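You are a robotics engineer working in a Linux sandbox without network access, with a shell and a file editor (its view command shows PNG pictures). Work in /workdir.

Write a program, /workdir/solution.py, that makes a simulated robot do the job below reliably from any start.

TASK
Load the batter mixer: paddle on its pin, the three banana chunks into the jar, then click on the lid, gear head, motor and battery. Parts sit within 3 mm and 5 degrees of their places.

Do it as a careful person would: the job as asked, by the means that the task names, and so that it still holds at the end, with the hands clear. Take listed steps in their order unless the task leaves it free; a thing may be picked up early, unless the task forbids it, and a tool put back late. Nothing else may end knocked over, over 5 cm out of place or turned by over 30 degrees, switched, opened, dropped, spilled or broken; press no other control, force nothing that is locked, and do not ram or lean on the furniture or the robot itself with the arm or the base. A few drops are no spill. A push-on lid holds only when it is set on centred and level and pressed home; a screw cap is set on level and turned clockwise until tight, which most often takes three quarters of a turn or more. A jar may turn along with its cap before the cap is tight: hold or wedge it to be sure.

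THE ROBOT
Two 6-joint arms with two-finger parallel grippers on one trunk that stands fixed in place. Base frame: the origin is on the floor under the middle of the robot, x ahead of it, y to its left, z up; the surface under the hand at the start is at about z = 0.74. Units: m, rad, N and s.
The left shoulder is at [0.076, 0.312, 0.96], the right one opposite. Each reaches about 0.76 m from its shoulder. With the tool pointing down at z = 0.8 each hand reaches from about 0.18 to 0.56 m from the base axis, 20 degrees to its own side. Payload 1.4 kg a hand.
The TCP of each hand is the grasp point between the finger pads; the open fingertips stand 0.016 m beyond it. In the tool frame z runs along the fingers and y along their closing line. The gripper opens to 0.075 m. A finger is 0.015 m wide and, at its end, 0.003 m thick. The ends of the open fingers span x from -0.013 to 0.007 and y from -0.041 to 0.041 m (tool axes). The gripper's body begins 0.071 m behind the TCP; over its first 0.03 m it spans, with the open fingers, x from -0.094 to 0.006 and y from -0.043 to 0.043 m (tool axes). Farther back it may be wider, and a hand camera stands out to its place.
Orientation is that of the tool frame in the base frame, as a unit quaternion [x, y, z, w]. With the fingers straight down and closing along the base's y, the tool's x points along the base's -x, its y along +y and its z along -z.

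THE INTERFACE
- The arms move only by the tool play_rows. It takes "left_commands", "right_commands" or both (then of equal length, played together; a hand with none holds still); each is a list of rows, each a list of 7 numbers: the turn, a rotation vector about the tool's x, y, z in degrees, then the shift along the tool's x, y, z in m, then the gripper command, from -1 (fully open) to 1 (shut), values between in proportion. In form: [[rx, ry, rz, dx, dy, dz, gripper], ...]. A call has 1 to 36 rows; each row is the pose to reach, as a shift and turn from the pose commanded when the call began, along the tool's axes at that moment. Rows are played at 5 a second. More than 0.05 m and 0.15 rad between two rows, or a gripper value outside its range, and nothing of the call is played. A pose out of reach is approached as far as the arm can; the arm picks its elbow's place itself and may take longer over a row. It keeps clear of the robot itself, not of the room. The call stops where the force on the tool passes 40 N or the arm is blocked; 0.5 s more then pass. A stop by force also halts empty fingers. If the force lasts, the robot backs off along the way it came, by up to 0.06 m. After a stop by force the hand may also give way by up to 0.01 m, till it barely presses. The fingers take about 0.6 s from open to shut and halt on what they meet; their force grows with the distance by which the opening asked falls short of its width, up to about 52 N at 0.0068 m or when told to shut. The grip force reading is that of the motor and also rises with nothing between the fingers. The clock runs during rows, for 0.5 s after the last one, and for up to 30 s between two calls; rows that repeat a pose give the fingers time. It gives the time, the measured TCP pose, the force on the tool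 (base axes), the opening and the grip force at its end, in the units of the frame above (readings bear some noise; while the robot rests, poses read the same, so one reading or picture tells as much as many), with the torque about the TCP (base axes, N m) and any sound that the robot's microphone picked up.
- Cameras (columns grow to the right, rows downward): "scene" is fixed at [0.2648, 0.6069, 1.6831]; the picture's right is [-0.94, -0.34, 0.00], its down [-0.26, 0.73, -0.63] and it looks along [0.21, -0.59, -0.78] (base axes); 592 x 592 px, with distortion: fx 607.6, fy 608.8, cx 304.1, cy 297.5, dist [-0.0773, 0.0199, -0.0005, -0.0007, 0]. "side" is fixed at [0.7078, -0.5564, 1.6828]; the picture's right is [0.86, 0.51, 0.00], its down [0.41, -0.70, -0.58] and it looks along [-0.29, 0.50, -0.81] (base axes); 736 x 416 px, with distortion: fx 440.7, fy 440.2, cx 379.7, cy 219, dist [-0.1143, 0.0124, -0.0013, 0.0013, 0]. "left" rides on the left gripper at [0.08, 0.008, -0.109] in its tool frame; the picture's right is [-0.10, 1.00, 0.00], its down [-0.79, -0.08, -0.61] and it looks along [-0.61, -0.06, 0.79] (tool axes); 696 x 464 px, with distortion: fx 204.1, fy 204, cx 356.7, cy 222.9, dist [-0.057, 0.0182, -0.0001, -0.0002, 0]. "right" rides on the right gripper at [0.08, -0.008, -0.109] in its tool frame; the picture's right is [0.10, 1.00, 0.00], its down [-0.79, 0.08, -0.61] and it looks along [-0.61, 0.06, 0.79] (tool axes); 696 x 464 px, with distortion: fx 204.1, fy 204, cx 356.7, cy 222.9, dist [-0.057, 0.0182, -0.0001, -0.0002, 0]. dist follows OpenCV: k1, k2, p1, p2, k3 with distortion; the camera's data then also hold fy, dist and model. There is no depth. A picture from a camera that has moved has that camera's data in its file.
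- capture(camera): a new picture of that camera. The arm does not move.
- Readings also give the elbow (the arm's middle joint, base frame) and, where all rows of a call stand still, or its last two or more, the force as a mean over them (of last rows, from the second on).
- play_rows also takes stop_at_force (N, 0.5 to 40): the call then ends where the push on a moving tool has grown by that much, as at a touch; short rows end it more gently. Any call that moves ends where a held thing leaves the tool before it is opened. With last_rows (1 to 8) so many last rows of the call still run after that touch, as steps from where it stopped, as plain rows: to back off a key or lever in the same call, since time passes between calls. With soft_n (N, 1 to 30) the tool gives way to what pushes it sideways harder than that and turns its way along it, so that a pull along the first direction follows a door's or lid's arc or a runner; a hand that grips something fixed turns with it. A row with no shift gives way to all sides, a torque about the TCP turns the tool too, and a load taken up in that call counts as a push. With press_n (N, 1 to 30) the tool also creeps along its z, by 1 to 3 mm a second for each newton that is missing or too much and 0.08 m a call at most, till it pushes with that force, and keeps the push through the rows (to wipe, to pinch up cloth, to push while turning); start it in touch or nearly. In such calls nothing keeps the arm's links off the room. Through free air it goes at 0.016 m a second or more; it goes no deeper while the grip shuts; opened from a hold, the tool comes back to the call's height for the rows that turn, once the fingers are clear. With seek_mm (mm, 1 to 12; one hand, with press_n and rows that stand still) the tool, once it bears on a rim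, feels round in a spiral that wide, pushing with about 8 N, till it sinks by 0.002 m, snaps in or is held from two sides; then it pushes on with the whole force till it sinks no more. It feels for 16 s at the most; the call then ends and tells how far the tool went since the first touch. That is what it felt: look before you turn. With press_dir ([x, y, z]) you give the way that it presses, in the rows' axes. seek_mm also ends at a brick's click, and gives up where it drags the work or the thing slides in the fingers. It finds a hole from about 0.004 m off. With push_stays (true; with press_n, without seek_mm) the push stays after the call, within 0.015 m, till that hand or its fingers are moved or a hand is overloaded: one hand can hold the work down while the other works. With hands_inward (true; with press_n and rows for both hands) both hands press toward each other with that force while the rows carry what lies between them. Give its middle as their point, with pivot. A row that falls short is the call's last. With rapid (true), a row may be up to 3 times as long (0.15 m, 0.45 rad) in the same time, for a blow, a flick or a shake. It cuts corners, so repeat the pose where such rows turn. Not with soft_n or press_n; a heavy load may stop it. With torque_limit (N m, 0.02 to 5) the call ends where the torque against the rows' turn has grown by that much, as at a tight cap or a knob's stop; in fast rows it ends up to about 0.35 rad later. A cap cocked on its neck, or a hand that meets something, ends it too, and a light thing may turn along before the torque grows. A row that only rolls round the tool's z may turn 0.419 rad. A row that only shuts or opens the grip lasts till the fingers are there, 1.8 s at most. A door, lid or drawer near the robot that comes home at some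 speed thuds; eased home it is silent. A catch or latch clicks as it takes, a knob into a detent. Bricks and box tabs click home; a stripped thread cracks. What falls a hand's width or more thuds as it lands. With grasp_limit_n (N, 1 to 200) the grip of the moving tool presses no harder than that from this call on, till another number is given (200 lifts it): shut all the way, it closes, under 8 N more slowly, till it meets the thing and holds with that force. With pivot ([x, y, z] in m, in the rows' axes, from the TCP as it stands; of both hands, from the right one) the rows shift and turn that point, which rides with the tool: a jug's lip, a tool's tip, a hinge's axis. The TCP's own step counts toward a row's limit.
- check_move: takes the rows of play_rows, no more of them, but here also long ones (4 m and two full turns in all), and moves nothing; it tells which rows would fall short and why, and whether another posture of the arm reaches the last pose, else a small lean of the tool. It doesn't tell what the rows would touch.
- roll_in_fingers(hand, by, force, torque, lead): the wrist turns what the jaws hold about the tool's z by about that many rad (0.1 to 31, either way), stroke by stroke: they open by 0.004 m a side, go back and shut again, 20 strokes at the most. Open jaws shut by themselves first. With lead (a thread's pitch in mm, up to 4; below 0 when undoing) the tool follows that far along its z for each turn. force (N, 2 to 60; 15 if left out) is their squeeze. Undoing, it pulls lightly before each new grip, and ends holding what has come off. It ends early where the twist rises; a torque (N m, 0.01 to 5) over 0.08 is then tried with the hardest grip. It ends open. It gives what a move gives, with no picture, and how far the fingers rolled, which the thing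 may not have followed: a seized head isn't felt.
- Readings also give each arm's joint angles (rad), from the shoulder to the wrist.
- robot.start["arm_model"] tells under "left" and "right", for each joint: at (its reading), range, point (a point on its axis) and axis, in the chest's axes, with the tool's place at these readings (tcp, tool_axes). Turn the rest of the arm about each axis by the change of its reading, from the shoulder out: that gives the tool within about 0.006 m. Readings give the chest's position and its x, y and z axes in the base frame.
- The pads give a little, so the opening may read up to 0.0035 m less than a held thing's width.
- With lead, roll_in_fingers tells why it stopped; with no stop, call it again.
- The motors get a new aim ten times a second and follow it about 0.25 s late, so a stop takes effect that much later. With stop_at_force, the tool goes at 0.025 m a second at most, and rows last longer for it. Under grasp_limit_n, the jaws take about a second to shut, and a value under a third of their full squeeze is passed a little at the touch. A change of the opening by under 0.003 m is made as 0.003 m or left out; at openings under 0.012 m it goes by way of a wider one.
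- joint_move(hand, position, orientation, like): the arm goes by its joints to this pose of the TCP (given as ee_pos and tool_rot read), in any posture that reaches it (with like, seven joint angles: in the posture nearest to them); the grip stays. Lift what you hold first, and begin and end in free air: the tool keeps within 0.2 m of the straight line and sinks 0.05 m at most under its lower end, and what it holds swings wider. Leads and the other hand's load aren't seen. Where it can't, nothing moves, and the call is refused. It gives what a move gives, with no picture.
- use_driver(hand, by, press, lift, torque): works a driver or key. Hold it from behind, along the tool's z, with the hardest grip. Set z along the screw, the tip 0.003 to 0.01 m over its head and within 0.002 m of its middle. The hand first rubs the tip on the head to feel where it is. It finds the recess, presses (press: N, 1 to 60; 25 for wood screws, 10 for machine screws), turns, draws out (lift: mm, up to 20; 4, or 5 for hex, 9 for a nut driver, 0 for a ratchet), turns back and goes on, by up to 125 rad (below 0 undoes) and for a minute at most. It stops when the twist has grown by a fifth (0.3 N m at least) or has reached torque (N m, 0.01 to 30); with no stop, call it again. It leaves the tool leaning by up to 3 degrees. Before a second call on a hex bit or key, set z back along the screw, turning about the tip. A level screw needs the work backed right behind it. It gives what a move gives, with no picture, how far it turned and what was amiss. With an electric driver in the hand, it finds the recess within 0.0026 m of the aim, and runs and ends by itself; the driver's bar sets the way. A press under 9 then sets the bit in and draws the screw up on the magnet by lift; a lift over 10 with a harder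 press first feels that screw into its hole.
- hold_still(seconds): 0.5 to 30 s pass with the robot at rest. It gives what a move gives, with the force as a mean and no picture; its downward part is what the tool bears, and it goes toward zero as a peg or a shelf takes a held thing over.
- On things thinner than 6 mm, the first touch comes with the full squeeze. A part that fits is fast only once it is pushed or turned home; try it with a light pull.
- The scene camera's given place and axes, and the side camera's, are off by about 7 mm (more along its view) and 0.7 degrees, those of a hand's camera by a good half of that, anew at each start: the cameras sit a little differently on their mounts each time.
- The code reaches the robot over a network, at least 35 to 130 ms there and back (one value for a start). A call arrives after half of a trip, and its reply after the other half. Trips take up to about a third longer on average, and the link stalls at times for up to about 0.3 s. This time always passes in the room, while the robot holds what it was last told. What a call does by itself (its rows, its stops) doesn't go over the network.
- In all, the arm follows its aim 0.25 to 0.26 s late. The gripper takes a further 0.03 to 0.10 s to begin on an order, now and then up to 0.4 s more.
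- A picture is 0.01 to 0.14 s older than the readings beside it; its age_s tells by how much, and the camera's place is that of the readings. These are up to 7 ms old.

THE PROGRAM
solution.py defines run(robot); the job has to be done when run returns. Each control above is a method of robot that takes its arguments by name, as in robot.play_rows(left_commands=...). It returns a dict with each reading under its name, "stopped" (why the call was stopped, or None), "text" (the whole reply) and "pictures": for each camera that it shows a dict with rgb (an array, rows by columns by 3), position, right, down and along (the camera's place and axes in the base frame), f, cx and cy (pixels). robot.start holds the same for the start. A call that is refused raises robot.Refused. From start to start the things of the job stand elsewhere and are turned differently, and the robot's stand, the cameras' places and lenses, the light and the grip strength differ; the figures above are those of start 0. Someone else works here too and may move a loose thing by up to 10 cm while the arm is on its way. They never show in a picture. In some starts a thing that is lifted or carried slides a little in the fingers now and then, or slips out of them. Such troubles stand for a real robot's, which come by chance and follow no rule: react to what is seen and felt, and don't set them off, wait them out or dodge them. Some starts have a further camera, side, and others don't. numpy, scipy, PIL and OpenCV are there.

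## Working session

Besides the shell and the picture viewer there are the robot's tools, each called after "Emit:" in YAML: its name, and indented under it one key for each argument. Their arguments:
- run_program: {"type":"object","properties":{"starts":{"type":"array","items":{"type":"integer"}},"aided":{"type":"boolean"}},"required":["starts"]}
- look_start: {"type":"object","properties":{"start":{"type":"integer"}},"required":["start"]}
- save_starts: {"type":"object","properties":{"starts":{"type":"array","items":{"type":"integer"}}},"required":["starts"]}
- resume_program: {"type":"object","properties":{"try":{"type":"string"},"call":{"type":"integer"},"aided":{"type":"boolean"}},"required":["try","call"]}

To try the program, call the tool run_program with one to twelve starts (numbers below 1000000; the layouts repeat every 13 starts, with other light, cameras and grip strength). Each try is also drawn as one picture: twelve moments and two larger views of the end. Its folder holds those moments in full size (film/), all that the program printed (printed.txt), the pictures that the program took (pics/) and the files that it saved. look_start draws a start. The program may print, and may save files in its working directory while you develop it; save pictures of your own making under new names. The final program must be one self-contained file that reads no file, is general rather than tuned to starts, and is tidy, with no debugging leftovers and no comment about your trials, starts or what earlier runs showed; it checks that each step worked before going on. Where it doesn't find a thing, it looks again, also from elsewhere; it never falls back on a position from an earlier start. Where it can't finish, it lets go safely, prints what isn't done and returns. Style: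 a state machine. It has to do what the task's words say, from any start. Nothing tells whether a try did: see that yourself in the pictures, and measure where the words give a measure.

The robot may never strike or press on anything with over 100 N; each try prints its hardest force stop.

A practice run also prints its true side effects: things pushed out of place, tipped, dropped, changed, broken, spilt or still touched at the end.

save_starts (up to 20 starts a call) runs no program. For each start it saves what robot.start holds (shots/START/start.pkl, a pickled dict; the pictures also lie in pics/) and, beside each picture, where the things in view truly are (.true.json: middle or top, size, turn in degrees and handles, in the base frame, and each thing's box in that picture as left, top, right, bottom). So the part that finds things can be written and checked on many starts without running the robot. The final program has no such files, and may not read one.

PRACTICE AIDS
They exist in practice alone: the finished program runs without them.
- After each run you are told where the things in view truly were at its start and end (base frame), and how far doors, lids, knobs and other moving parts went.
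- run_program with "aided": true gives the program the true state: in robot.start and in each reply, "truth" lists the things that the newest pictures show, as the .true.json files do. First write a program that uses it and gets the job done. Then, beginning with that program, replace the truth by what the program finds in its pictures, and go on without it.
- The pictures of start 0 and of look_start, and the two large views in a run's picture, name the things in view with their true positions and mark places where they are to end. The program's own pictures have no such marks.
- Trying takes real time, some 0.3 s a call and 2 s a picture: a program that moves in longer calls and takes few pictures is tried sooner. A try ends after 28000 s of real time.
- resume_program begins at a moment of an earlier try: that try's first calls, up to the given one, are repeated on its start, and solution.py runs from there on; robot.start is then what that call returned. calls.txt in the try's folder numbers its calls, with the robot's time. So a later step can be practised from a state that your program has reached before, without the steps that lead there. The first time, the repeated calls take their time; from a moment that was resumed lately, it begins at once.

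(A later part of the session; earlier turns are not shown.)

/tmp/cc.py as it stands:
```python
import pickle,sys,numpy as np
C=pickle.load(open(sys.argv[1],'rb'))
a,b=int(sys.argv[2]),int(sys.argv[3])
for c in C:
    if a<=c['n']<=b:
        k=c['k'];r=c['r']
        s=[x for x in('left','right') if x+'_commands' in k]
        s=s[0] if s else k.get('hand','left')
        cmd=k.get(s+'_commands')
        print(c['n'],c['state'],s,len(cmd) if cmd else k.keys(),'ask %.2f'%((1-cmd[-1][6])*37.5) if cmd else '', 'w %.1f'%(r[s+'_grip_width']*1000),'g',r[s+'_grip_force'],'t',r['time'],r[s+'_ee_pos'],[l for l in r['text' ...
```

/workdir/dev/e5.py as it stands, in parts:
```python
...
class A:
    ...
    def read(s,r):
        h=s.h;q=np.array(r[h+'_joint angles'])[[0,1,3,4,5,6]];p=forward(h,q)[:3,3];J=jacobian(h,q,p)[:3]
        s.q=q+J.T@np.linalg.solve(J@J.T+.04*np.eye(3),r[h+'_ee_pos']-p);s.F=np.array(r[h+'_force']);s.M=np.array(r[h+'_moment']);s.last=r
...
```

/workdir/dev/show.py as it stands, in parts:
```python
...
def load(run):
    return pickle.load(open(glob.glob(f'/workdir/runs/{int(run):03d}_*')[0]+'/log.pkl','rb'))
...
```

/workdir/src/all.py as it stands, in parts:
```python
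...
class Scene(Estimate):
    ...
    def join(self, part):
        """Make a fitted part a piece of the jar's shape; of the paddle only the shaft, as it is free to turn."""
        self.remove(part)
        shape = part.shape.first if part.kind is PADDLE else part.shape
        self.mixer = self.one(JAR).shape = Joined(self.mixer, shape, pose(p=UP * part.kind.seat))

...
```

View /workdir/runs/041_start300/film.png

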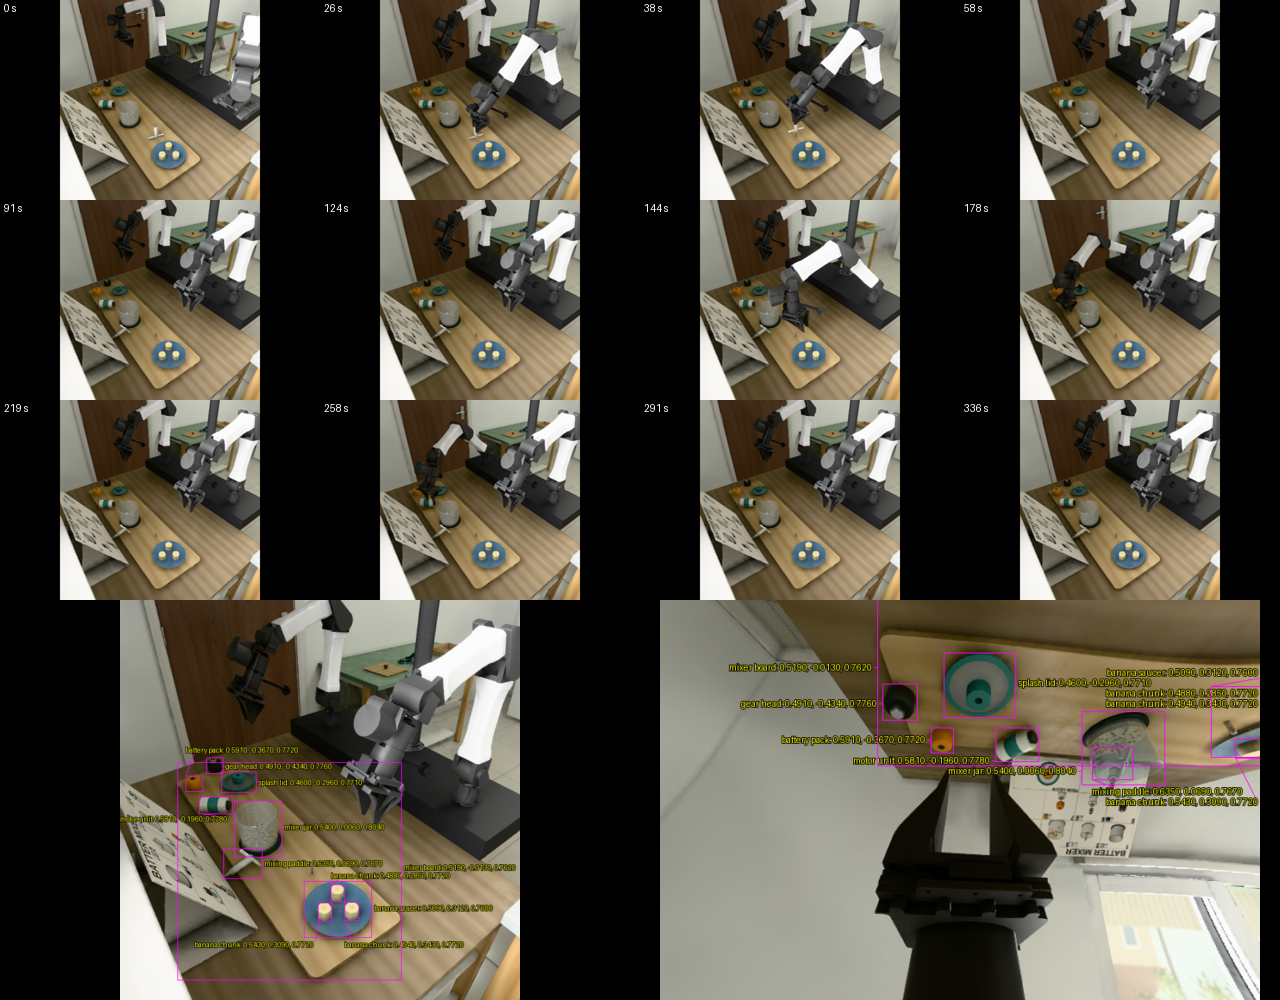

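```bash
cd /workdir; cat dev/mk.sh; dev/mk.sh; python3 -c "import ast;ast.parse(open('solution.py').read())"; tail -5 solution.py | cut -c1-120; grep -c FAULT solution.py
```

```text
#!/bin/bash
# usage: mk.sh [python lines appended]
cd /workdir; cat src/p[0-9]*.py dev/debug.py > solution.py; for a in "$@"; do echo "$a" >> solution.py; done; python3 -m py_compile solution.py
        for s,v in d['arms'].items(): vars(job.arms[s]).update(v)
        job.survey=getattr(job,d['state'])
    try: job.run()
    except Exception: L(traceback.format_exc());print(traceback.format_exc()[-500:])
    finally: close_pics(job.scene);pickle.dump(Dbg.calls,open('calls.pkl','wb'));pickle.dump(Dbg.pics,open('pics.pkl','w
0
```

Emit:
run_program:
  starts: [403,404,405,406,407,408,409,410,411,412,413,415]
  aided: true

```text
start 403: the program ran to its end; ended at 577 s after 429 calls; force stops 0; side effects: none; picture: runs/042_start403/film.png
truly, at the start (base frame, m): mixer jar middle [0.564, 0.035, 0.804], turned 48.0 degrees; mixing paddle middle [0.529, 0.207, 0.8], turned -15.0 degrees; banana chunk middle [0.528, 0.363, 0.772], turned -90.0 degrees; banana chunk middle [0.524, 0.304, 0.772], turned -40.0 degrees; banana chunk middle [0.578, 0.33, 0.772], turned 10.0 degrees; splash lid middle [0.508, -0.277, 0.771], turned -90.0 degrees; gear head middle [0.497, -0.394, 0.776], turned -120.0 degrees; motor unit middle [0.679, -0.1, 0.777], turned 9.0 degrees; battery pack middle [0.504, -0.121, 0.772], turned -42.0 degrees; banana saucer middle [0.544, 0.332, 0.76], turned -90.0 degrees
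truly, at the end (base frame, m): mixer jar middle [0.564, 0.035, 0.804], turned 48.0 degrees; mixing paddle middle [0.564, 0.035, 0.827], turned -47.0 degrees; banana chunk middle [0.538, 0.023, 0.794], turned 170.0 degrees; banana chunk middle [0.591, 0.033, 0.793], turned -92.0 degrees; banana chunk middle [0.575, 0.058, 0.793], turned -47.0 degrees; splash lid middle [0.564, 0.035, 0.864], turned -60.0 degrees; gear head middle [0.564, 0.035, 0.888], turned -72.0 degrees; motor unit middle [0.564, 0.035, 0.942], turned -156.0 degrees; battery pack middle [0.564, 0.035, 0.994], turned -27.0 degrees; banana saucer middle [0.544, 0.332, 0.76], turned -90.0 degrees; mixer board middle [0.561, 0.008, 0.762], turned -90.0 degrees
The mixer is loaded and put together.
left to do 0 calls 429 real 1285

start 404: the program ran to its end; ended at 580 s after 390 calls; force stops 0; side effects: none; picture: runs/042_start404/film.png
truly, at the start (base frame, m): mixer jar middle [0.54, 0.006, 0.804], turned 0.0 degrees; mixing paddle middle [0.492, 0.187, 0.8], turned -16.0 degrees; banana chunk middle [0.494, 0.343, 0.772], turned -91.0 degrees; banana chunk middle [0.488, 0.285, 0.772], turned -41.0 degrees; banana chunk middle [0.543, 0.309, 0.772], turned 9.0 degrees; splash lid middle [0.46, -0.296, 0.771], turned -91.0 degrees; gear head middle [0.49, -0.434, 0.776], turned 25.0 degrees; motor unit middle [0.592, -0.184, 0.777], turned 142.0 degrees; battery pack middle [0.591, -0.367, 0.772], turned 159.0 degrees; banana saucer middle [0.509, 0.312, 0.76], turned -91.0 degrees
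truly, at the end (base frame, m): mixer jar middle [0.541, 0.006, 0.804], turned 0.0 degrees; mixing paddle middle [0.542, 0.006, 0.827], turned -48.0 degrees; banana chunk middle [0.513, 0.017, 0.799], turned -138.0 degrees; banana chunk middle [0.573, 0.005, 0.793], turned -34.0 degrees; banana chunk middle [0.542, -0.019, 0.798], turned -51.0 degrees; splash lid middle [0.541, 0.006, 0.864], turned -62.0 degrees; gear head middle [0.541, 0.006, 0.888], turned 75.0 degrees; motor unit middle [0.541, 0.006, 0.942], turned -8.0 degrees; battery pack middle [0.541, 0.006, 0.994], turned -161.0 degrees; banana saucer middle [0.509, 0.312, 0.76], turned -91.0 degrees; mixer board middle [0.519, -0.013, 0.762], turned -91.0 degrees
The mixer is loaded and put together.
left to do 0 calls 390 real 1274

start 405: the program ran to its end; ended at 590 s after 407 calls; force stops 0; side effects: none; picture: runs/042_start405/film.png
truly, at the start (base frame, m): mixer jar middle [0.567, -0.097, 0.804], turned 83.0 degrees; mixing paddle middle [0.494, 0.166, 0.8], turned -14.0 degrees; banana chunk middle [0.491, 0.322, 0.772], turned -89.0 degrees; banana chunk middle [0.487, 0.263, 0.772], turned -39.0 degrees; banana chunk middle [0.541, 0.289, 0.772], turned 11.0 degrees; splash lid middle [0.591, -0.313, 0.771], turned -175.0 degrees; gear head middle [0.448, -0.267, 0.776], turned 14.0 degrees; motor unit middle [0.574, 0.101, 0.777], turned 130.0 degrees; battery pack middle [0.57, -0.439, 0.772], turned -109.0 degrees; banana saucer middle [0.507, 0.292, 0.76], turned -89.0 degrees
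truly, at the end (base frame, m): mixer jar middle [0.568, -0.097, 0.804], turned 83.0 degrees; mixing paddle middle [0.568, -0.097, 0.827], turned -18.0 degrees; banana chunk middle [0.576, -0.068, 0.794], turned -26.0 degrees; banana chunk middle [0.579, -0.123, 0.794], turned 4.0 degrees; banana chunk middle [0.543, -0.106, 0.798], turned -68.0 degrees; splash lid middle [0.568, -0.097, 0.864], turned -152.0 degrees; gear head middle [0.568, -0.097, 0.888], turned 24.0 degrees; motor unit middle [0.568, -0.097, 0.942], turned -160.0 degrees; battery pack middle [0.568, -0.097, 0.994], turned -78.0 degrees; banana saucer middle [0.507, 0.292, 0.76], turned -89.0 degrees; mixer board middle [0.529, -0.033, 0.762], turned -89.0 degrees
The mixer is loaded and put together.
left to do 0 calls 407 real 1248

start 406: the program ran to its end; ended at 573 s after 403 calls; force stops 0; side effects: none; picture: runs/042_start406/film.png
truly, at the start (base frame, m): mixer jar middle [0.505, 0.12, 0.804], turned -42.0 degrees; mixing paddle middle [0.486, 0.298, 0.8], turned -14.0 degrees; banana chunk middle [0.484, 0.454, 0.772], turned -89.0 degrees; banana chunk middle [0.48, 0.395, 0.772], turned -39.0 degrees; banana chunk middle [0.533, 0.421, 0.772], turned 11.0 degrees; splash lid middle [0.467, -0.186, 0.771], turned -89.0 degrees; gear head middle [0.586, -0.147, 0.776], turned 66.0 degrees; motor unit middle [0.532, -0.067, 0.777], turned -89.0 degrees; battery pack middle [0.581, -0.345, 0.767], turned 107.0 degrees; mixer board middle [0.518, 0.099, 0.762], turned -89.0 degrees; banana saucer middle [0.499, 0.423, 0.76], turned -89.0 degrees
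truly, at the end (base frame, m): mixer jar middle [0.506, 0.12, 0.804], turned -42.0 degrees; mixing paddle middle [0.505, 0.121, 0.827], turned -66.0 degrees; banana chunk middle [0.484, 0.119, 0.793], turned -120.0 degrees; banana chunk middle [0.533, 0.103, 0.798], turned -95.0 degrees; banana chunk middle [0.532, 0.133, 0.793], turned 115.0 degrees; splash lid middle [0.506, 0.12, 0.864], turned -62.0 degrees; gear head middle [0.506, 0.12, 0.888], turned 67.0 degrees; motor unit middle [0.506, 0.12, 0.942], turned -130.0 degrees; battery pack middle [0.506, 0.12, 0.994], turned -164.0 degrees; banana saucer middle [0.499, 0.424, 0.76], turned -89.0 degrees; mixer board middle [0.519, 0.099, 0.762], turned -89.0 degrees
Setback: the left arm stopped in row 7 (left hand): the held thing left the tool; the commanded pose is now the measured one
The mixer is loaded and put together.
left to do 0 calls 403 real 1289

start 407: the program ran to its end; ended at 610 s after 448 calls; force stops 0; side effects: none; picture: runs/042_start407/film.png
truly, at the start (base frame, m): mixer jar middle [0.566, -0.007, 0.804], turned -28.0 degrees; mixing paddle middle [0.487, 0.202, 0.8], turned -15.0 degrees; banana chunk middle [0.487, 0.358, 0.772], turned -90.0 degrees; banana chunk middle [0.482, 0.299, 0.772], turned -40.0 degrees; banana chunk middle [0.536, 0.324, 0.772], turned 10.0 degrees; splash lid middle [0.446, -0.173, 0.771], turned -13.0 degrees; gear head middle [0.443, -0.394, 0.776], turned -90.0 degrees; motor unit middle [0.623, -0.178, 0.777], turned 139.0 degrees; battery pack middle [0.61, -0.37, 0.772], turned -1.0 degrees; banana saucer middle [0.502, 0.327, 0.76], turned -90.0 degrees; mixer board middle [0.518, 0.002, 0.762], turned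 -90.0 degrees
truly, at the end (base frame, m): mixer jar middle [0.566, -0.007, 0.804], turned -28.0 degrees; mixing paddle middle [0.567, -0.007, 0.827], turned 1.0 degrees; banana chunk middle [0.54, 0.01, 0.798], turned -70.0 degrees; banana chunk middle [0.558, -0.03, 0.794], turned -37.0 degrees; banana chunk middle [0.567, 0.022, 0.794], turned 9.0 degrees; splash lid middle [0.566, -0.007, 0.864], turned 8.0 degrees; gear head middle [0.566, -0.007, 0.888], turned -51.0 degrees; motor unit middle [0.566, -0.007, 0.942], turned 141.0 degrees; battery pack middle [0.566, -0.007, 0.994], turned 40.0 degrees; banana saucer middle [0.502, 0.327, 0.76], turned -90.0 degrees; mixer board middle [0.518, 0.002, 0.762], turned -90.0 degrees
The mixer is loaded and put together.
left to do 0 calls 448 real 1338

start 408: the program ran to its end; ended at 551 s after 369 calls; force stops 0; side effects: none; picture: runs/042_start408/film.png
truly, at the start (base frame, m): mixer jar middle [0.52, 0.028, 0.804], turned -35.0 degrees; mixing paddle middle [0.49, 0.2, 0.8], turned -15.0 degrees; banana chunk middle [0.49, 0.356, 0.772], turned -90.0 degrees; banana chunk middle [0.485, 0.297, 0.772], turned -40.0 degrees; banana chunk middle [0.539, 0.322, 0.772], turned 10.0 degrees; splash lid middle [0.531, -0.277, 0.771], turned -79.0 degrees; gear head middle [0.444, -0.447, 0.771], turned -136.0 degrees; motor unit middle [0.614, -0.125, 0.777], turned 159.0 degrees; battery pack middle [0.568, -0.386, 0.772], turned -177.0 degrees; banana saucer middle [0.505, 0.325, 0.76], turned -90.0 degrees; mixer board middle [0.52, 0.0, 0.762], turned -90.0 degrees
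truly, at the end (base frame, m): mixer jar middle [0.521, 0.029, 0.804], turned -36.0 degrees; mixing paddle middle [0.52, 0.028, 0.827], turned -23.0 degrees; banana chunk middle [0.549, 0.031, 0.799], turned -143.0 degrees; banana chunk middle [0.502, 0.052, 0.799], turned -93.0 degrees; banana chunk middle [0.522, 0.004, 0.793], turned -57.0 degrees; splash lid middle [0.521, 0.029, 0.864], turned -40.0 degrees; gear head middle [0.521, 0.029, 0.888], turned -32.0 degrees; motor unit middle [0.521, 0.029, 0.942], turned 126.0 degrees; battery pack middle [0.521, 0.029, 0.994], turned -126.0 degrees; banana saucer middle [0.505, 0.325, 0.76], turned -90.0 degrees; mixer board middle [0.52, 0.0, 0.762], turned -90.0 degrees
The mixer is loaded and put together.
left to do 0 calls 369 real 1197

start 409: the program ran to its end; ended at 719 s after 504 calls; force stops 0; side effects: none; picture: runs/042_start409/film.png
truly, at the start (base frame, m): mixer jar middle [0.528, 0.062, 0.804], turned -162.0 degrees; mixing paddle middle [0.54, 0.25, 0.8], turned -15.0 degrees; banana chunk middle [0.54, 0.406, 0.772], turned -90.0 degrees; banana chunk middle [0.535, 0.347, 0.772], turned -40.0 degrees; banana chunk middle [0.589, 0.372, 0.772], turned 10.0 degrees; splash lid middle [0.571, -0.191, 0.771], turned -69.0 degrees; gear head middle [0.495, -0.346, 0.776], turned -90.0 degrees; motor unit middle [0.665, 0.045, 0.777], turned 9.0 degrees; battery pack middle [0.571, -0.351, 0.772], turned -1.0 degrees; banana saucer middle [0.555, 0.375, 0.76], turned -90.0 degrees
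truly, at the end (base frame, m): mixer jar middle [0.505, 0.033, 0.804], turned -162.0 degrees; mixing paddle middle [0.505, 0.032, 0.827], turned -148.0 degrees; banana chunk middle [0.532, 0.024, 0.794], turned 144.0 degrees; banana chunk middle [0.476, 0.035, 0.799], turned -76.0 degrees; banana chunk middle [0.501, 0.059, 0.794], turned -115.0 degrees; splash lid middle [0.505, 0.033, 0.864], turned -41.0 degrees; gear head middle [0.505, 0.033, 0.888], turned -50.0 degrees; motor unit middle [0.505, 0.033, 0.942], turned -144.0 degrees; battery pack middle [0.505, 0.033, 0.994], turned 36.0 degrees; banana saucer middle [0.555, 0.375, 0.76], turned -90.0 degrees; mixer board middle [0.57, 0.05, 0.762], turned -90.0 degrees
The mixer is loaded and put together.
left to do 0 calls 504 real 1589

start 410: the program ran to its end; ended at 615 s after 457 calls; force stops 0; side effects: none; picture: runs/042_start410/film.png
truly, at the start (base frame, m): mixer jar middle [0.546, 0.055, 0.804], turned 118.0 degrees; mixing paddle middle [0.48, 0.26, 0.8], turned -12.0 degrees; banana chunk middle [0.473, 0.415, 0.772], turned -87.0 degrees; banana chunk middle [0.471, 0.356, 0.772], turned -37.0 degrees; banana chunk middle [0.524, 0.384, 0.772], turned 13.0 degrees; splash lid middle [0.477, -0.225, 0.771], turned -87.0 degrees; gear head middle [0.494, -0.353, 0.776], turned -44.0 degrees; motor unit middle [0.589, -0.079, 0.777], turned 133.0 degrees; battery pack middle [0.611, -0.174, 0.772], turned -55.0 degrees; mixer board middle [0.519, 0.061, 0.762], turned -87.0 degrees; banana saucer middle [0.489, 0.385, 0.76], turned -87.0 degrees
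truly, at the end (base frame, m): mixer jar middle [0.546, 0.055, 0.804], turned 118.0 degrees; mixing paddle middle [0.546, 0.056, 0.827], turned -72.0 degrees; banana chunk middle [0.576, 0.046, 0.793], turned -157.0 degrees; banana chunk middle [0.528, 0.034, 0.794], turned -168.0 degrees; banana chunk middle [0.563, 0.079, 0.793], turned 0.0 degrees; splash lid middle [0.546, 0.055, 0.864], turned -67.0 degrees; gear head middle [0.546, 0.055, 0.888], turned -4.0 degrees; motor unit middle [0.546, 0.055, 0.942], turned 165.0 degrees; battery pack middle [0.546, 0.055, 0.994], turned -32.0 degrees; banana saucer middle [0.489, 0.385, 0.76], turned -87.0 degrees; mixer board middle [0.519, 0.061, 0.762], turned -87.0 degrees
The mixer is loaded and put together.
left to do 0 calls 457 real 1357

start 411: the program ran to its end; ended at 610 s after 426 calls; force stops 0; side effects: none; picture: runs/042_start411/film.png
truly, at the start (base frame, m): mixer jar middle [0.497, -0.138, 0.804], turned 178.0 degrees; mixing paddle middle [0.49, 0.1, 0.8], turned -15.0 degrees; banana chunk middle [0.49, 0.256, 0.772], turned -90.0 degrees; banana chunk middle [0.485, 0.197, 0.772], turned -40.0 degrees; banana chunk middle [0.539, 0.222, 0.772], turned 10.0 degrees; splash lid middle [0.465, -0.384, 0.771], turned -90.0 degrees; gear head middle [0.435, -0.548, 0.77], turned -140.0 degrees; motor unit middle [0.621, -0.1, 0.777], turned 78.0 degrees; battery pack middle [0.637, -0.389, 0.772], turned -40.0 degrees; mixer board middle [0.52, -0.1, 0.762], turned -90.0 degrees; banana saucer middle [0.505, 0.225, 0.76], turned -90.0 degrees
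truly, at the end (base frame, m): mixer jar middle [0.498, -0.138, 0.804], turned 178.0 degrees; mixing paddle middle [0.497, -0.137, 0.827], turned -30.0 degrees; banana chunk middle [0.501, -0.115, 0.793], turned -141.0 degrees; banana chunk middle [0.476, -0.158, 0.794], turned 38.0 degrees; banana chunk middle [0.513, -0.165, 0.798], turned -10.0 degrees; splash lid middle [0.498, -0.138, 0.864], turned -58.0 degrees; gear head middle [0.498, -0.138, 0.888], turned -43.0 degrees; motor unit middle [0.498, -0.138, 0.942], turned 105.0 degrees; battery pack middle [0.498, -0.138, 0.994], turned -11.0 degrees; banana saucer middle [0.505, 0.225, 0.76], turned -90.0 degrees; mixer board middle [0.52, -0.1, 0.762], turned -90.0 degrees
The mixer is loaded and put together.
left to do 0 calls 426 real 1334

start 412: the program ran to its end; ended at 558 s after 405 calls; force stops 0; side effects: none; picture: runs/042_start412/film.png
truly, at the start (base frame, m): mixer jar middle [0.506, -0.036, 0.804], turned -117.0 degrees; mixing paddle middle [0.485, 0.147, 0.8], turned -16.0 degrees; banana chunk middle [0.489, 0.303, 0.772], turned -91.0 degrees; banana chunk middle [0.483, 0.245, 0.772], turned -41.0 degrees; banana chunk middle [0.537, 0.268, 0.772], turned 9.0 degrees; splash lid middle [0.448, -0.336, 0.771], turned -91.0 degrees; gear head middle [0.607, -0.423, 0.776], turned -174.0 degrees; motor unit middle [0.502, -0.162, 0.777], turned -155.0 degrees; battery pack middle [0.565, -0.313, 0.772], turned -133.0 degrees; banana saucer middle [0.503, 0.272, 0.76], turned -91.0 degrees
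truly, at the end (base frame, m): mixer jar middle [0.506, -0.036, 0.804], turned -117.0 degrees; mixing paddle middle [0.506, -0.036, 0.827], turned -40.0 degrees; banana chunk middle [0.482, -0.015, 0.802], turned -128.0 degrees; banana chunk middle [0.504, -0.062, 0.798], turned -49.0 degrees; banana chunk middle [0.532, -0.033, 0.794], turned 59.0 degrees; splash lid middle [0.506, -0.036, 0.864], turned -60.0 degrees; gear head middle [0.506, -0.036, 0.888], turned -133.0 degrees; motor unit middle [0.506, -0.036, 0.942], turned 2.0 degrees; battery pack middle [0.506, -0.036, 0.994], turned -105.0 degrees; banana saucer middle [0.503, 0.272, 0.76], turned -91.0 degrees; mixer board middle [0.51, -0.053, 0.762], turned -91.0 degrees
The mixer is loaded and put together.
left to do 0 calls 405 real 1220

start 413: the program ran to its end; ended at 580 s after 428 calls; force stops 0; side effects: none; picture: runs/042_start413/film.png
truly, at the start (base frame, m): mixer jar middle [0.557, 0.056, 0.804], turned 25.0 degrees; mixing paddle middle [0.532, 0.197, 0.8], turned -17.0 degrees; banana chunk middle [0.537, 0.353, 0.772], turned -92.0 degrees; banana chunk middle [0.53, 0.294, 0.772], turned -42.0 degrees; banana chunk middle [0.585, 0.317, 0.772], turned 8.0 degrees; splash lid middle [0.507, -0.304, 0.771], turned 26.0 degrees; gear head middle [0.65, -0.362, 0.776], turned -29.0 degrees; motor unit middle [0.531, -0.16, 0.777], turned -166.0 degrees; battery pack middle [0.527, -0.473, 0.763], turned -54.0 degrees; banana saucer middle [0.551, 0.321, 0.76], turned -92.0 degrees
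truly, at the end (base frame, m): mixer jar middle [0.56, 0.056, 0.804], turned 25.0 degrees; mixing paddle middle [0.56, 0.056, 0.827], turned -28.0 degrees; banana chunk middle [0.557, 0.083, 0.794], turned -49.0 degrees; banana chunk middle [0.59, 0.043, 0.802], turned -65.0 degrees; banana chunk middle [0.54, 0.04, 0.793], turned 42.0 degrees; splash lid middle [0.56, 0.056, 0.864], turned 65.0 degrees; gear head middle [0.56, 0.056, 0.888], turned 14.0 degrees; motor unit middle [0.56, 0.056, 0.942], turned -10.0 degrees; battery pack middle [0.56, 0.056, 0.994], turned -154.0 degrees; banana saucer middle [0.551, 0.321, 0.76], turned -92.0 degrees; mixer board middle [0.554, -0.004, 0.762], turned -92.0 degrees
The mixer is loaded and put together.
left to do 0 calls 428 real 1275

start 415: the program ran to its end; ended at 621 s after 437 calls; force stops 0; side effects: none; picture: runs/042_start415/film.png
truly, at the start (base frame, m): mixer jar middle [0.54, 0.091, 0.804], turned -46.0 degrees; mixing paddle middle [0.484, 0.254, 0.8], turned -16.0 degrees; banana chunk middle [0.486, 0.41, 0.772], turned -91.0 degrees; banana chunk middle [0.48, 0.351, 0.772], turned -41.0 degrees; banana chunk middle [0.534, 0.376, 0.772], turned 9.0 degrees; splash lid middle [0.431, -0.26, 0.771], turned -171.0 degrees; gear head middle [0.567, -0.223, 0.776], turned -138.0 degrees; motor unit middle [0.597, -0.125, 0.777], turned -47.0 degrees; battery pack middle [0.539, -0.365, 0.772], turned -174.0 degrees; banana saucer middle [0.5, 0.379, 0.76], turned -91.0 degrees; mixer board middle [0.511, 0.054, 0.762], turned -91.0 degrees
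truly, at the end (base frame, m): mixer jar middle [0.54, 0.092, 0.804], turned -46.0 degrees; mixing paddle middle [0.54, 0.092, 0.827], turned -22.0 degrees; banana chunk middle [0.57, 0.101, 0.797], turned -137.0 degrees; banana chunk middle [0.517, 0.077, 0.794], turned -19.0 degrees; banana chunk middle [0.558, 0.066, 0.798], turned 161.0 degrees; splash lid middle [0.54, 0.092, 0.864], turned -141.0 degrees; gear head middle [0.54, 0.092, 0.888], turned -108.0 degrees; motor unit middle [0.54, 0.092, 0.942], turned -111.0 degrees; battery pack middle [0.54, 0.092, 0.994], turned -142.0 degrees; banana saucer middle [0.501, 0.379, 0.76], turned -91.0 degrees; mixer board middle [0.511, 0.054, 0.762], turned -91.0 degrees
The mixer is loaded and put together.
left to do 0 calls 437 real 1352
```

```bash
cd /workdir; cat > /tmp/g2.py <<'E'
import pickle,glob,numpy as np,sys
F=[]
for f in sorted(glob.glob('/workdir/runs/'+sys.argv[1]+'_*/calls.pkl')):
    C=pickle.load(open(f,'rb'));prev=None;out=[]
    for c in C:
        k=c['k'];r=c['r']
        hs=[s for s in('left','right') if s+'_commands' in k]
        if hs and prev is not None and c['state']=='grasp':
            h=hs[0];cmd=k[h+'_commands'];ask=(1-cmd[-1][6])*37.5;w0=prev['r'][h+'_grip_width']*1000
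            if len(cmd)==1 and 20<ask<30 and abs(w0-ask-2.6)<.02:
                w=r[h+'_grip_width']*1000;out.append('%.1f>%.1f:%.1f'%(w0,w,r[h+'_grip_force']));F.append((w0-w,r[h+'_grip_force']))
        prev=c
    print(f.split('/')[3],' '.join(out))
F=np.array(F);print(len(F),'moved',F[:,0].min(),F[:,0].max(),'force max',F[:,1].max())
E
python3 /tmp/g2.py 042; grep -n '!!' runs/042_*/log.txt; grep -n -B14 -A30 '!!' runs/042_start406/log.txt | cut -c1-160
```

```text
042_start403 31.0>28.1:0.3 29.9>27.3:2.2 30.2>27.8:2.3 30.7>27.8:1.2 29.9>27.3:2.6
042_start404 30.6>27.7:1.8 31.0>28.1:1.1 30.2>27.4:2.6 30.6>27.7:1.1 29.9>27.4:2.3
042_start405 30.9>27.9:0.1 30.0>27.3:1.6 29.1>26.7:2.7 30.9>28.2:2.3 31.2>28.5:1.5
042_start406 30.8>27.9:2.1 31.0>27.9:0.1 29.9>27.5:2.1 30.4>27.5:0.3 29.5>26.8:2.0
042_start407 31.0>28.2:0.9 30.2>27.6:2.5 30.6>27.9:2.0 30.9>28.1:1.1 30.1>27.4:2.1
042_start408 31.0>28.2:0.8 30.2>27.6:2.3 30.7>27.8:1.3 29.9>27.4:3.5 30.4>27.8:2.5
042_start409 30.8>28.1:1.2 30.0>27.7:3.1 30.4>27.7:0.8 29.6>26.1:5.6 31.2>28.1:0.1 30.0>27.3:0.4 29.3>26.5:1.5
042_start410 30.7>28.1:1.4 31.0>28.1:0.9 30.1>27.4:1.5 30.4>27.8:1.5
042_start411 30.7>28.1:1.8 31.0>28.1:0.5 30.2>27.3:1.5 30.4>27.8:2.7
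042_start412 30.9>28.0:1.0 30.0>27.3:1.2 30.2>27.7:2.1 30.7>27.9:0.3 29.8>27.2:1.9
042_start413 31.1>28.0:0.1 30.1>27.3:1.1 29.4>26.9:2.8 30.8>28.0:1.9 31.1>28.3:0.4 30.1>27.6:2.2
042_start415 30.6>27.9:1.9 30.9>28.2:0.5 30.3>27.5:1.9 30.3>27.5:2.0
60 moved 2.3000000000000007 3.5 force max 5.6
runs/042_start406/log.txt:194:  !!  the left arm stopped in row 7 (left hand): the held thing left the tool; the commanded pose is now the measured one
180-== grasp lid #137 t=206 real=460
181-     settle 3 calls [-0.2  0.5 -1.6] lag [-0.   0.1 -0.3 -0.9  0.5  0.6]
182-  pic41 #142 left 
183-     lid ok 0.81 e[-0.3 -1.8  0.2] tl1/0 
184-     settle 2 calls [ 0.1  0.8 -1.8] lag [-0.1  0.1 -0.4 -0.7  0.5  0.1]
185-  pic42 #146 left 
186-     lid ok 0.81 e[-0.3 -1.5  0.2] tl1/0 
187-     settle 0 calls [ 0.1  0.9 -2.2] lag [-0.4  1.6 -1.7  1.2 -0.7 -0.5]
188-  pic43 #148 left 
189-     lid ok 0.83 e[ 0.1 -1.4  0.2] tl1/0 
190-  pic44 #151 left 
191-     hold q0.81 slid 0.3mm 0.4deg w38.7 
192-== carry lid #151 t=222 real=488
193-   #152 l n25 F[ 0.5 -0.4  1. ] w0.0 g43.2  stopped in row 7 (left hand): the held thing left the tool; the commanded pose is now the measured one
194:  !!  the left arm stopped in row 7 (left hand): the held thing left the tool; the commanded pose is now the measured one
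195-== recover lid #152 t=226 real=497
196-  pic45 #156 left 
197-  pic46 #157 right 
198-     jar ok 0.61 e[-0.2 -2.6  8.7] tl0/0 
199-     find lid 0.77 e[-2.6 -2.6 -0.2] tl0/0
200-== choose lid #157 t=233 real=509
201-== approach lid #157 t=233 real=509
202-     pick right c0.1 th45 sk0 h30 staged=False q[ 15.3  27.3 132.5 -24.9  86.4  -3. ]
203-  pic47 #161 right 
204-     jar ok 0.62 e[ 0.4 -2.2  8.7] tl0/0 
205-     find lid 0.81 e[-3.1 -3.4 -0.1] tl0/0
206-     pick right c0.1 th45 sk0 h30 staged=False q[ 17.6  27.2 132.2 -24.   94.3   4.6]
207-== grasp lid #161 t=241 real=520
208-     settle 2 calls [-0.3  0.9 -0.4] lag [-0.  -0.1 -0.2  0.8 -0.7  0. ]
209-  pic48 #165 right 
210-     lid ok 0.81 e[-2.9 -3.7 -0.1] tl0/0 
211-  pic49 #168 right 
212-     hold q0.77 slid 0.2mm 0.3deg w37.8 
213-== carry lid #168 t=251 real=542
214-== align lid #169 t=259 real=560
215-  pic50 #170 right TRUE d[-2. -2.] foot139 tilt0 jar[0.505, 0.12, 0.804]
216-  pic51 #171 left TRUE d[-2. -2.] foot139 tilt0 jar[0.505, 0.12, 0.804]
217-     hold q0.73 slid 0.2mm 0.2deg w37.8 off [-1.27 -1.31 48.97] tilt 0.1
218-     jar ok 0.50 e[ 1.1 -2.3  8.7] tl0/0 
219-     jar ok 0.63 e[-0.  -2.3  8.7] tl0/0 
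220-     settle 1 calls [0.  1.2 2.3] lag [ 0.  -0.   0.2 -0.8 -0.6 -0.1]
221-== aim lid #175 t=267 real=580
222-     settle 3 calls [ 0.   1.  -0.2] lag [-0.1 -0.1 -0.4 -0.2 -0.8 -0.6]
223-  pic52 #180 right TRUE d[-1.  1.] foot114 tilt1 jar[0.505, 0.12, 0.804]
224-  pic53 #181 left TRUE d[-1.  1.] foot114 tilt1 jar[0.505, 0.12, 0.804]
```

View /workdir/runs/042_start406/film.png

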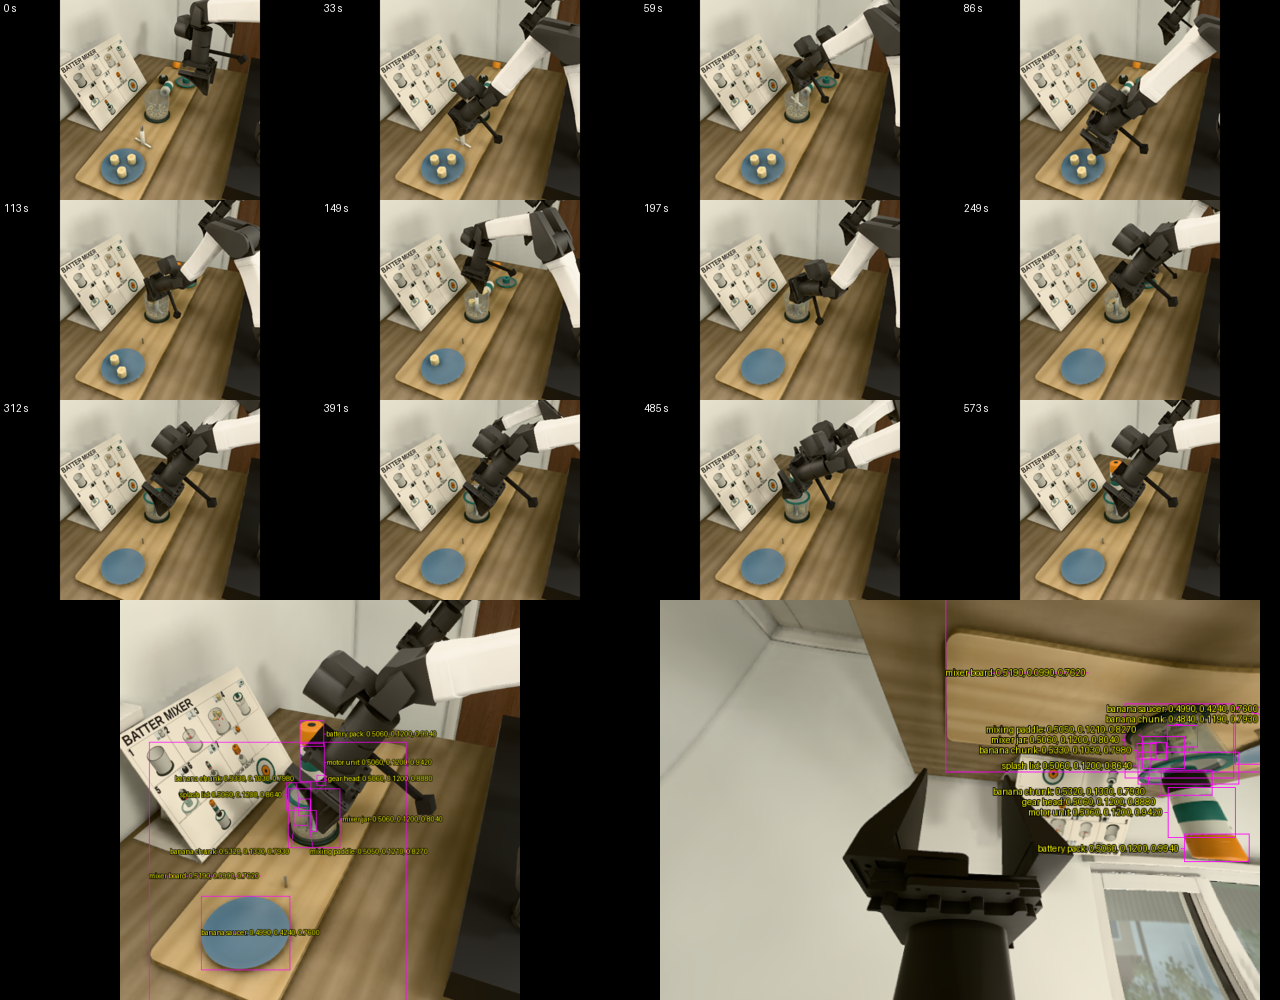

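```bash
cd /workdir; grep -n "pinch" runs/042_start409/log.txt; python3 /tmp/cc.py runs/042_start409/calls.pkl 60 175 | grep -E "grasp left 1 |grasp right 1 |drop" | cut -c1-100; cat > /tmp/g3.py <<'E'
import pickle,glob,numpy as np,sys
# free-air jaw steps: asked against made
from collections import defaultdict
D=defaultdict(list)
for f in sorted(glob.glob('/workdir/runs/042_*/calls.pkl')):
    C=pickle.load(open(f,'rb'));prev=None;last={}
    for c in C:
        k=c['k'];r=c['r']
        hs=[s for s in('left','right') if s+'_commands' in k]
        if hs and prev is not None:
            h=hs[0];cmd=k[h+'_commands'];ask=(1-cmd[-1][6])*37.5;w0=prev['r'][h+'_grip_width']*1000;w=r[h+'_grip_width']*1000
            if c['state']=='grasp' and len(cmd)==1 and 28.9<ask<36 and abs(ask-last.get(h,0))>.01 and abs(w0-ask)<9:
                D[round(ask-w0,1)].append((round(w-w0,1),round(r['time']-prev['r']['time'],1)))
            last[h]=ask
        prev=c
for k in sorted(D): print(k,D[k])
E
python3 /tmp/g3.py
```

```text
100:     pinch [(28.1, 1.2), (28.1, 1.4), (27.7, 3.1), (27.7, 3.1), (27.7, 2.4), (27.7, 2.5)]
124:     pinch [(27.7, 2.2), (27.7, 0.8), (27.7, 1.3), (26.1, 5.6), (26.1, 5.9)]
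148:     pinch [(28.1, 0.1), (28.1, 0.1), (27.3, 0.4), (27.3, 0.6), (29.3, 0.1), (26.5, 1.5), (26.5, 1.5)]
61 grasp left 1 ask 34.70 w 34.7 g 0.1 t 91.2 [0.5359, 0.3503, 0.7867] []
62 grasp left 1 ask 30.70 w 30.8 g 0.1 t 92.4 [0.5362, 0.3501, 0.7869] []
63 grasp left 1 ask 28.20 w 28.1 g 1.2 t 93.2 [0.5362, 0.3507, 0.787] []
64 grasp left 1 ask 28.20 w 28.1 g 1.4 t 94.0 [0.5363, 0.3507, 0.787] []
65 grasp left 1 ask 34.00 w 33.9 g 0.0 t 94.8 [0.5364, 0.3504, 0.7871] []
66 grasp left 1 ask 30.00 w 30.0 g 0.1 t 95.6 [0.5364, 0.3502, 0.7871] []
67 grasp left 1 ask 27.40 w 27.7 g 3.1 t 97.1 [0.5364, 0.3503, 0.7871] ['stopped in row 1 (left hand
69 grasp left 1 ask 27.40 w 27.7 g 2.4 t 98.7 [0.5363, 0.3514, 0.7869] []
70 grasp left 1 ask 27.40 w 27.7 g 2.5 t 99.5 [0.5363, 0.3514, 0.7869] []
73 drop left 23 ask 27.40 w 27.7 g 2.6 t 109.1 [0.5, 0.0702, 0.9142] []
76 drop left 7 ask 27.40 w 27.7 g 2.6 t 111.7 [0.5016, 0.0678, 0.8866] []
77 drop left 2 ask 27.40 w 27.7 g 2.0 t 112.7 [0.5008, 0.068, 0.8869] []
78 drop left 7 ask 27.40 w 27.7 g 2.6 t 114.7 [0.5012, 0.0676, 0.8519] []
79 drop left 1 ask 36.00 w 36.7 g 0.0 t 115.7 [0.5015, 0.0676, 0.8503] []
80 drop left 10 ask 36.00 w 36.7 g 0.0 t 118.3 [0.4986, 0.0693, 0.9075] []
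87 grasp left 1 ask 34.70 w 34.3 g 0.0 t 128.6 [0.54, 0.4103, 0.7895] []
88 grasp left 1 ask 30.70 w 30.4 g 0.0 t 129.9 [0.54, 0.4102, 0.789] []
89 grasp left 1 ask 27.80 w 27.7 g 0.8 t 130.7 [0.5401, 0.4103, 0.7891] []
90 grasp left 1 ask 27.80 w 27.7 g 1.3 t 131.4 [0.5402, 0.4104, 0.7891] []
91 grasp left 1 ask 33.60 w 33.9 g 0.0 t 132.6 [0.5417, 0.4109, 0.7906] []
92 grasp left 1 ask 29.60 w 29.6 g 0.0 t 133.6 [0.5417, 0.411, 0.7907] []
93 grasp left 1 ask 27.00 w 26.1 g 5.6 t 134.9 [0.5418, 0.4111, 0.7908] []
94 grasp left 1 ask 27.00 w 26.1 g 5.9 t 135.8 [0.5419, 0.4112, 0.7908] []
97 drop left 25 ask 27.00 w 26.1 g 4.9 t 146.6 [0.5535, 0.0568, 0.9254] []
100 drop left 6 ask 27.00 w 26.1 g 5.3 t 149.1 [0.5528, 0.0503, 0.9021] []
101 drop left 2 ask 27.00 w 26.1 g 5.4 t 150.1 [0.5533, 0.0498, 0.9033] []
102 drop left 2 ask 27.00 w 26.1 g 5.9 t 151.1 [0.5528, 0.0505, 0.9024] []
103 drop left 2 ask 27.00 w 26.1 g 5.9 t 152.1 [0.5519, 0.0488, 0.9025] []
104 drop left 7 ask 27.00 w 26.1 g 5.7 t 154.1 [0.5525, 0.0482, 0.8656] []
105 drop left 1 ask 36.00 w 36.3 g 0.0 t 155.1 [0.5524, 0.0477, 0.8659] []
106 drop left 9 ask 36.00 w 36.3 g 0.1 t 157.5 [0.5505, 0.0505, 0.9234] []
116 grasp left 1 ask 34.70 w 35.1 g 0.1 t 170.9 [0.5899, 0.3762, 0.7858] []
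117 grasp left 1 ask 30.70 w 31.2 g 0.0 t 171.9 [0.5899, 0.3765, 0.7859] []
118 grasp left 1 ask 28.60 w 28.1 g 0.1 t 173.2 [0.5888, 0.3768, 0.7853] []
119 grasp left 1 ask 28.60 w 28.1 g 0.1 t 174.0 [0.5888, 0.3768, 0.7853] []
120 grasp left 1 ask 34.00 w 34.3 g 0.1 t 174.8 [0.5889, 0.3767, 0.7853] []
121 grasp left 1 ask 30.00 w 30.0 g 0.0 t 175.6 [0.5889, 0.3766, 0.7853] []
122 grasp left 1 ask 27.40 w 27.3 g 0.4 t 176.4 [0.5889, 0.3766, 0.7853] []
123 grasp left 1 ask 27.40 w 27.3 g 0.6 t 177.2 [0.5889, 0.3766, 0.7853] []
124 grasp left 1 ask 33.20 w 33.1 g 0.1 t 178.2 [0.5889, 0.3766, 0.7853] []
125 grasp left 1 ask 29.20 w 29.3 g 0.1 t 179.2 [0.5889, 0.3766, 0.7853] []
126 grasp left 1 ask 26.70 w 26.5 g 1.5 t 180.5 [0.5889, 0.3767, 0.7853] []
127 grasp left 1 ask 26.70 w 26.5 g 1.5 t 181.3 [0.5889, 0.3767, 0.7853] []
130 drop left 19 ask 26.70 w 26.5 g 1.4 t 193.5 [0.5353, 0.0917, 0.9306] []
133 drop left 6 ask 26.70 w 26.5 g 1.3 t 195.9 [0.5349, 0.087, 0.902] []
134 drop left 2 ask 26.70 w 26.5 g 1.6 t 197.0 [0.536, 0.0866, 0.9036] []
135 drop left 2 ask 26.70 w 26.5 g 2.3 t 198.2 [0.5332, 0.0863, 0.9033] []
136 drop left 7 ask 26.70 w 26.5 g 1.3 t 200.3 [0.5351, 0.0861, 0.8679] []
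137 drop left 1 ask 36.00 w 35.5 g 0.0 t 201.3 [0.5355, 0.0857, 0.8674] []
138 drop left 10 ask 36.00 w 35.5 g 0.1 t 203.9 [0.5337, 0.0869, 0.923] []
147 grasp right 1 ask 0.00 w 38.2 g 51.1 t 218.2 [0.5726, -0.1887, 0.776] []
-4.4 [(-4.1, 0.9), (-4.2, 1.0), (-3.9, 0.8), (-3.9, 1.0), (-4.1, 1.0)]
-4.3 [(-4.0, 0.8), (-4.2, 1.0), (-4.0, 0.8), (-4.0, 0.8), (-4.3, 1.0), (-4.3, 0.8), (-4.1, 0.9), (-3.9, 0.9), (-3.9, 1.0), (-4.1, 0.8)]
-4.2 [(-4.0, 0.9), (-3.9, 1.1), (-4.0, 1.1), (-3.9, 1.1), (-4.0, 1.0), (-3.9, 0.8), (-4.0, 1.0)]
-4.1 [(-4.1, 0.9), (-3.9, 0.8), (-4.2, 0.8), (-3.9, 1.1), (-4.0, 1.1), (-4.0, 0.8), (-4.0, 1.0), (-4.0, 1.0), (-3.9, 0.9), (-4.1, 1.0), (-4.0, 0.9), (-3.9, 0.8), (-4.2, 1.3)]
-4.0 [(-3.9, 1.0), (-3.9, 1.2), (-4.0, 0.9), (-3.9, 0.7), (-4.0, 0.7), (-3.8, 0.9), (-3.9, 0.8), (-4.1, 0.9)]
-3.9 [(-4.0, 0.8), (-4.0, 1.3), (-4.0, 0.9), (-4.0, 1.3), (-3.9, 1.3), (-3.9, 0.8), (-3.8, 1.0), (-3.9, 0.9), (-3.7, 1.0)]
-3.8 [(-4.1, 0.7), (-4.1, 0.8)]
-3.7 [(-4.0, 1.3)]
-3.6 [(-3.9, 1.3), (-3.9, 1.3), (-4.1, 1.3), (-4.0, 0.8)]
-3.5 [(-4.0, 1.2)]
5.9 [(5.8, 1.0), (6.1, 0.8), (6.1, 0.8), (6.1, 1.0), (6.0, 1.0), (6.0, 0.8), (6.2, 1.0), (5.9, 0.8), (6.0, 1.0), (6.0, 1.0), (6.0, 1.0), (6.0, 1.0), (5.8, 0.8), (6.2, 1.2), (6.2, 0.8), (5.8, 1.0), (5.9, 1.0), (6.1, 1.5), (6.0, 0.8), (5.8, 1.0), (5.9, 1.0), (6.0, 0.9), (6.0, 0.8), (5.8, 1.0)]
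```

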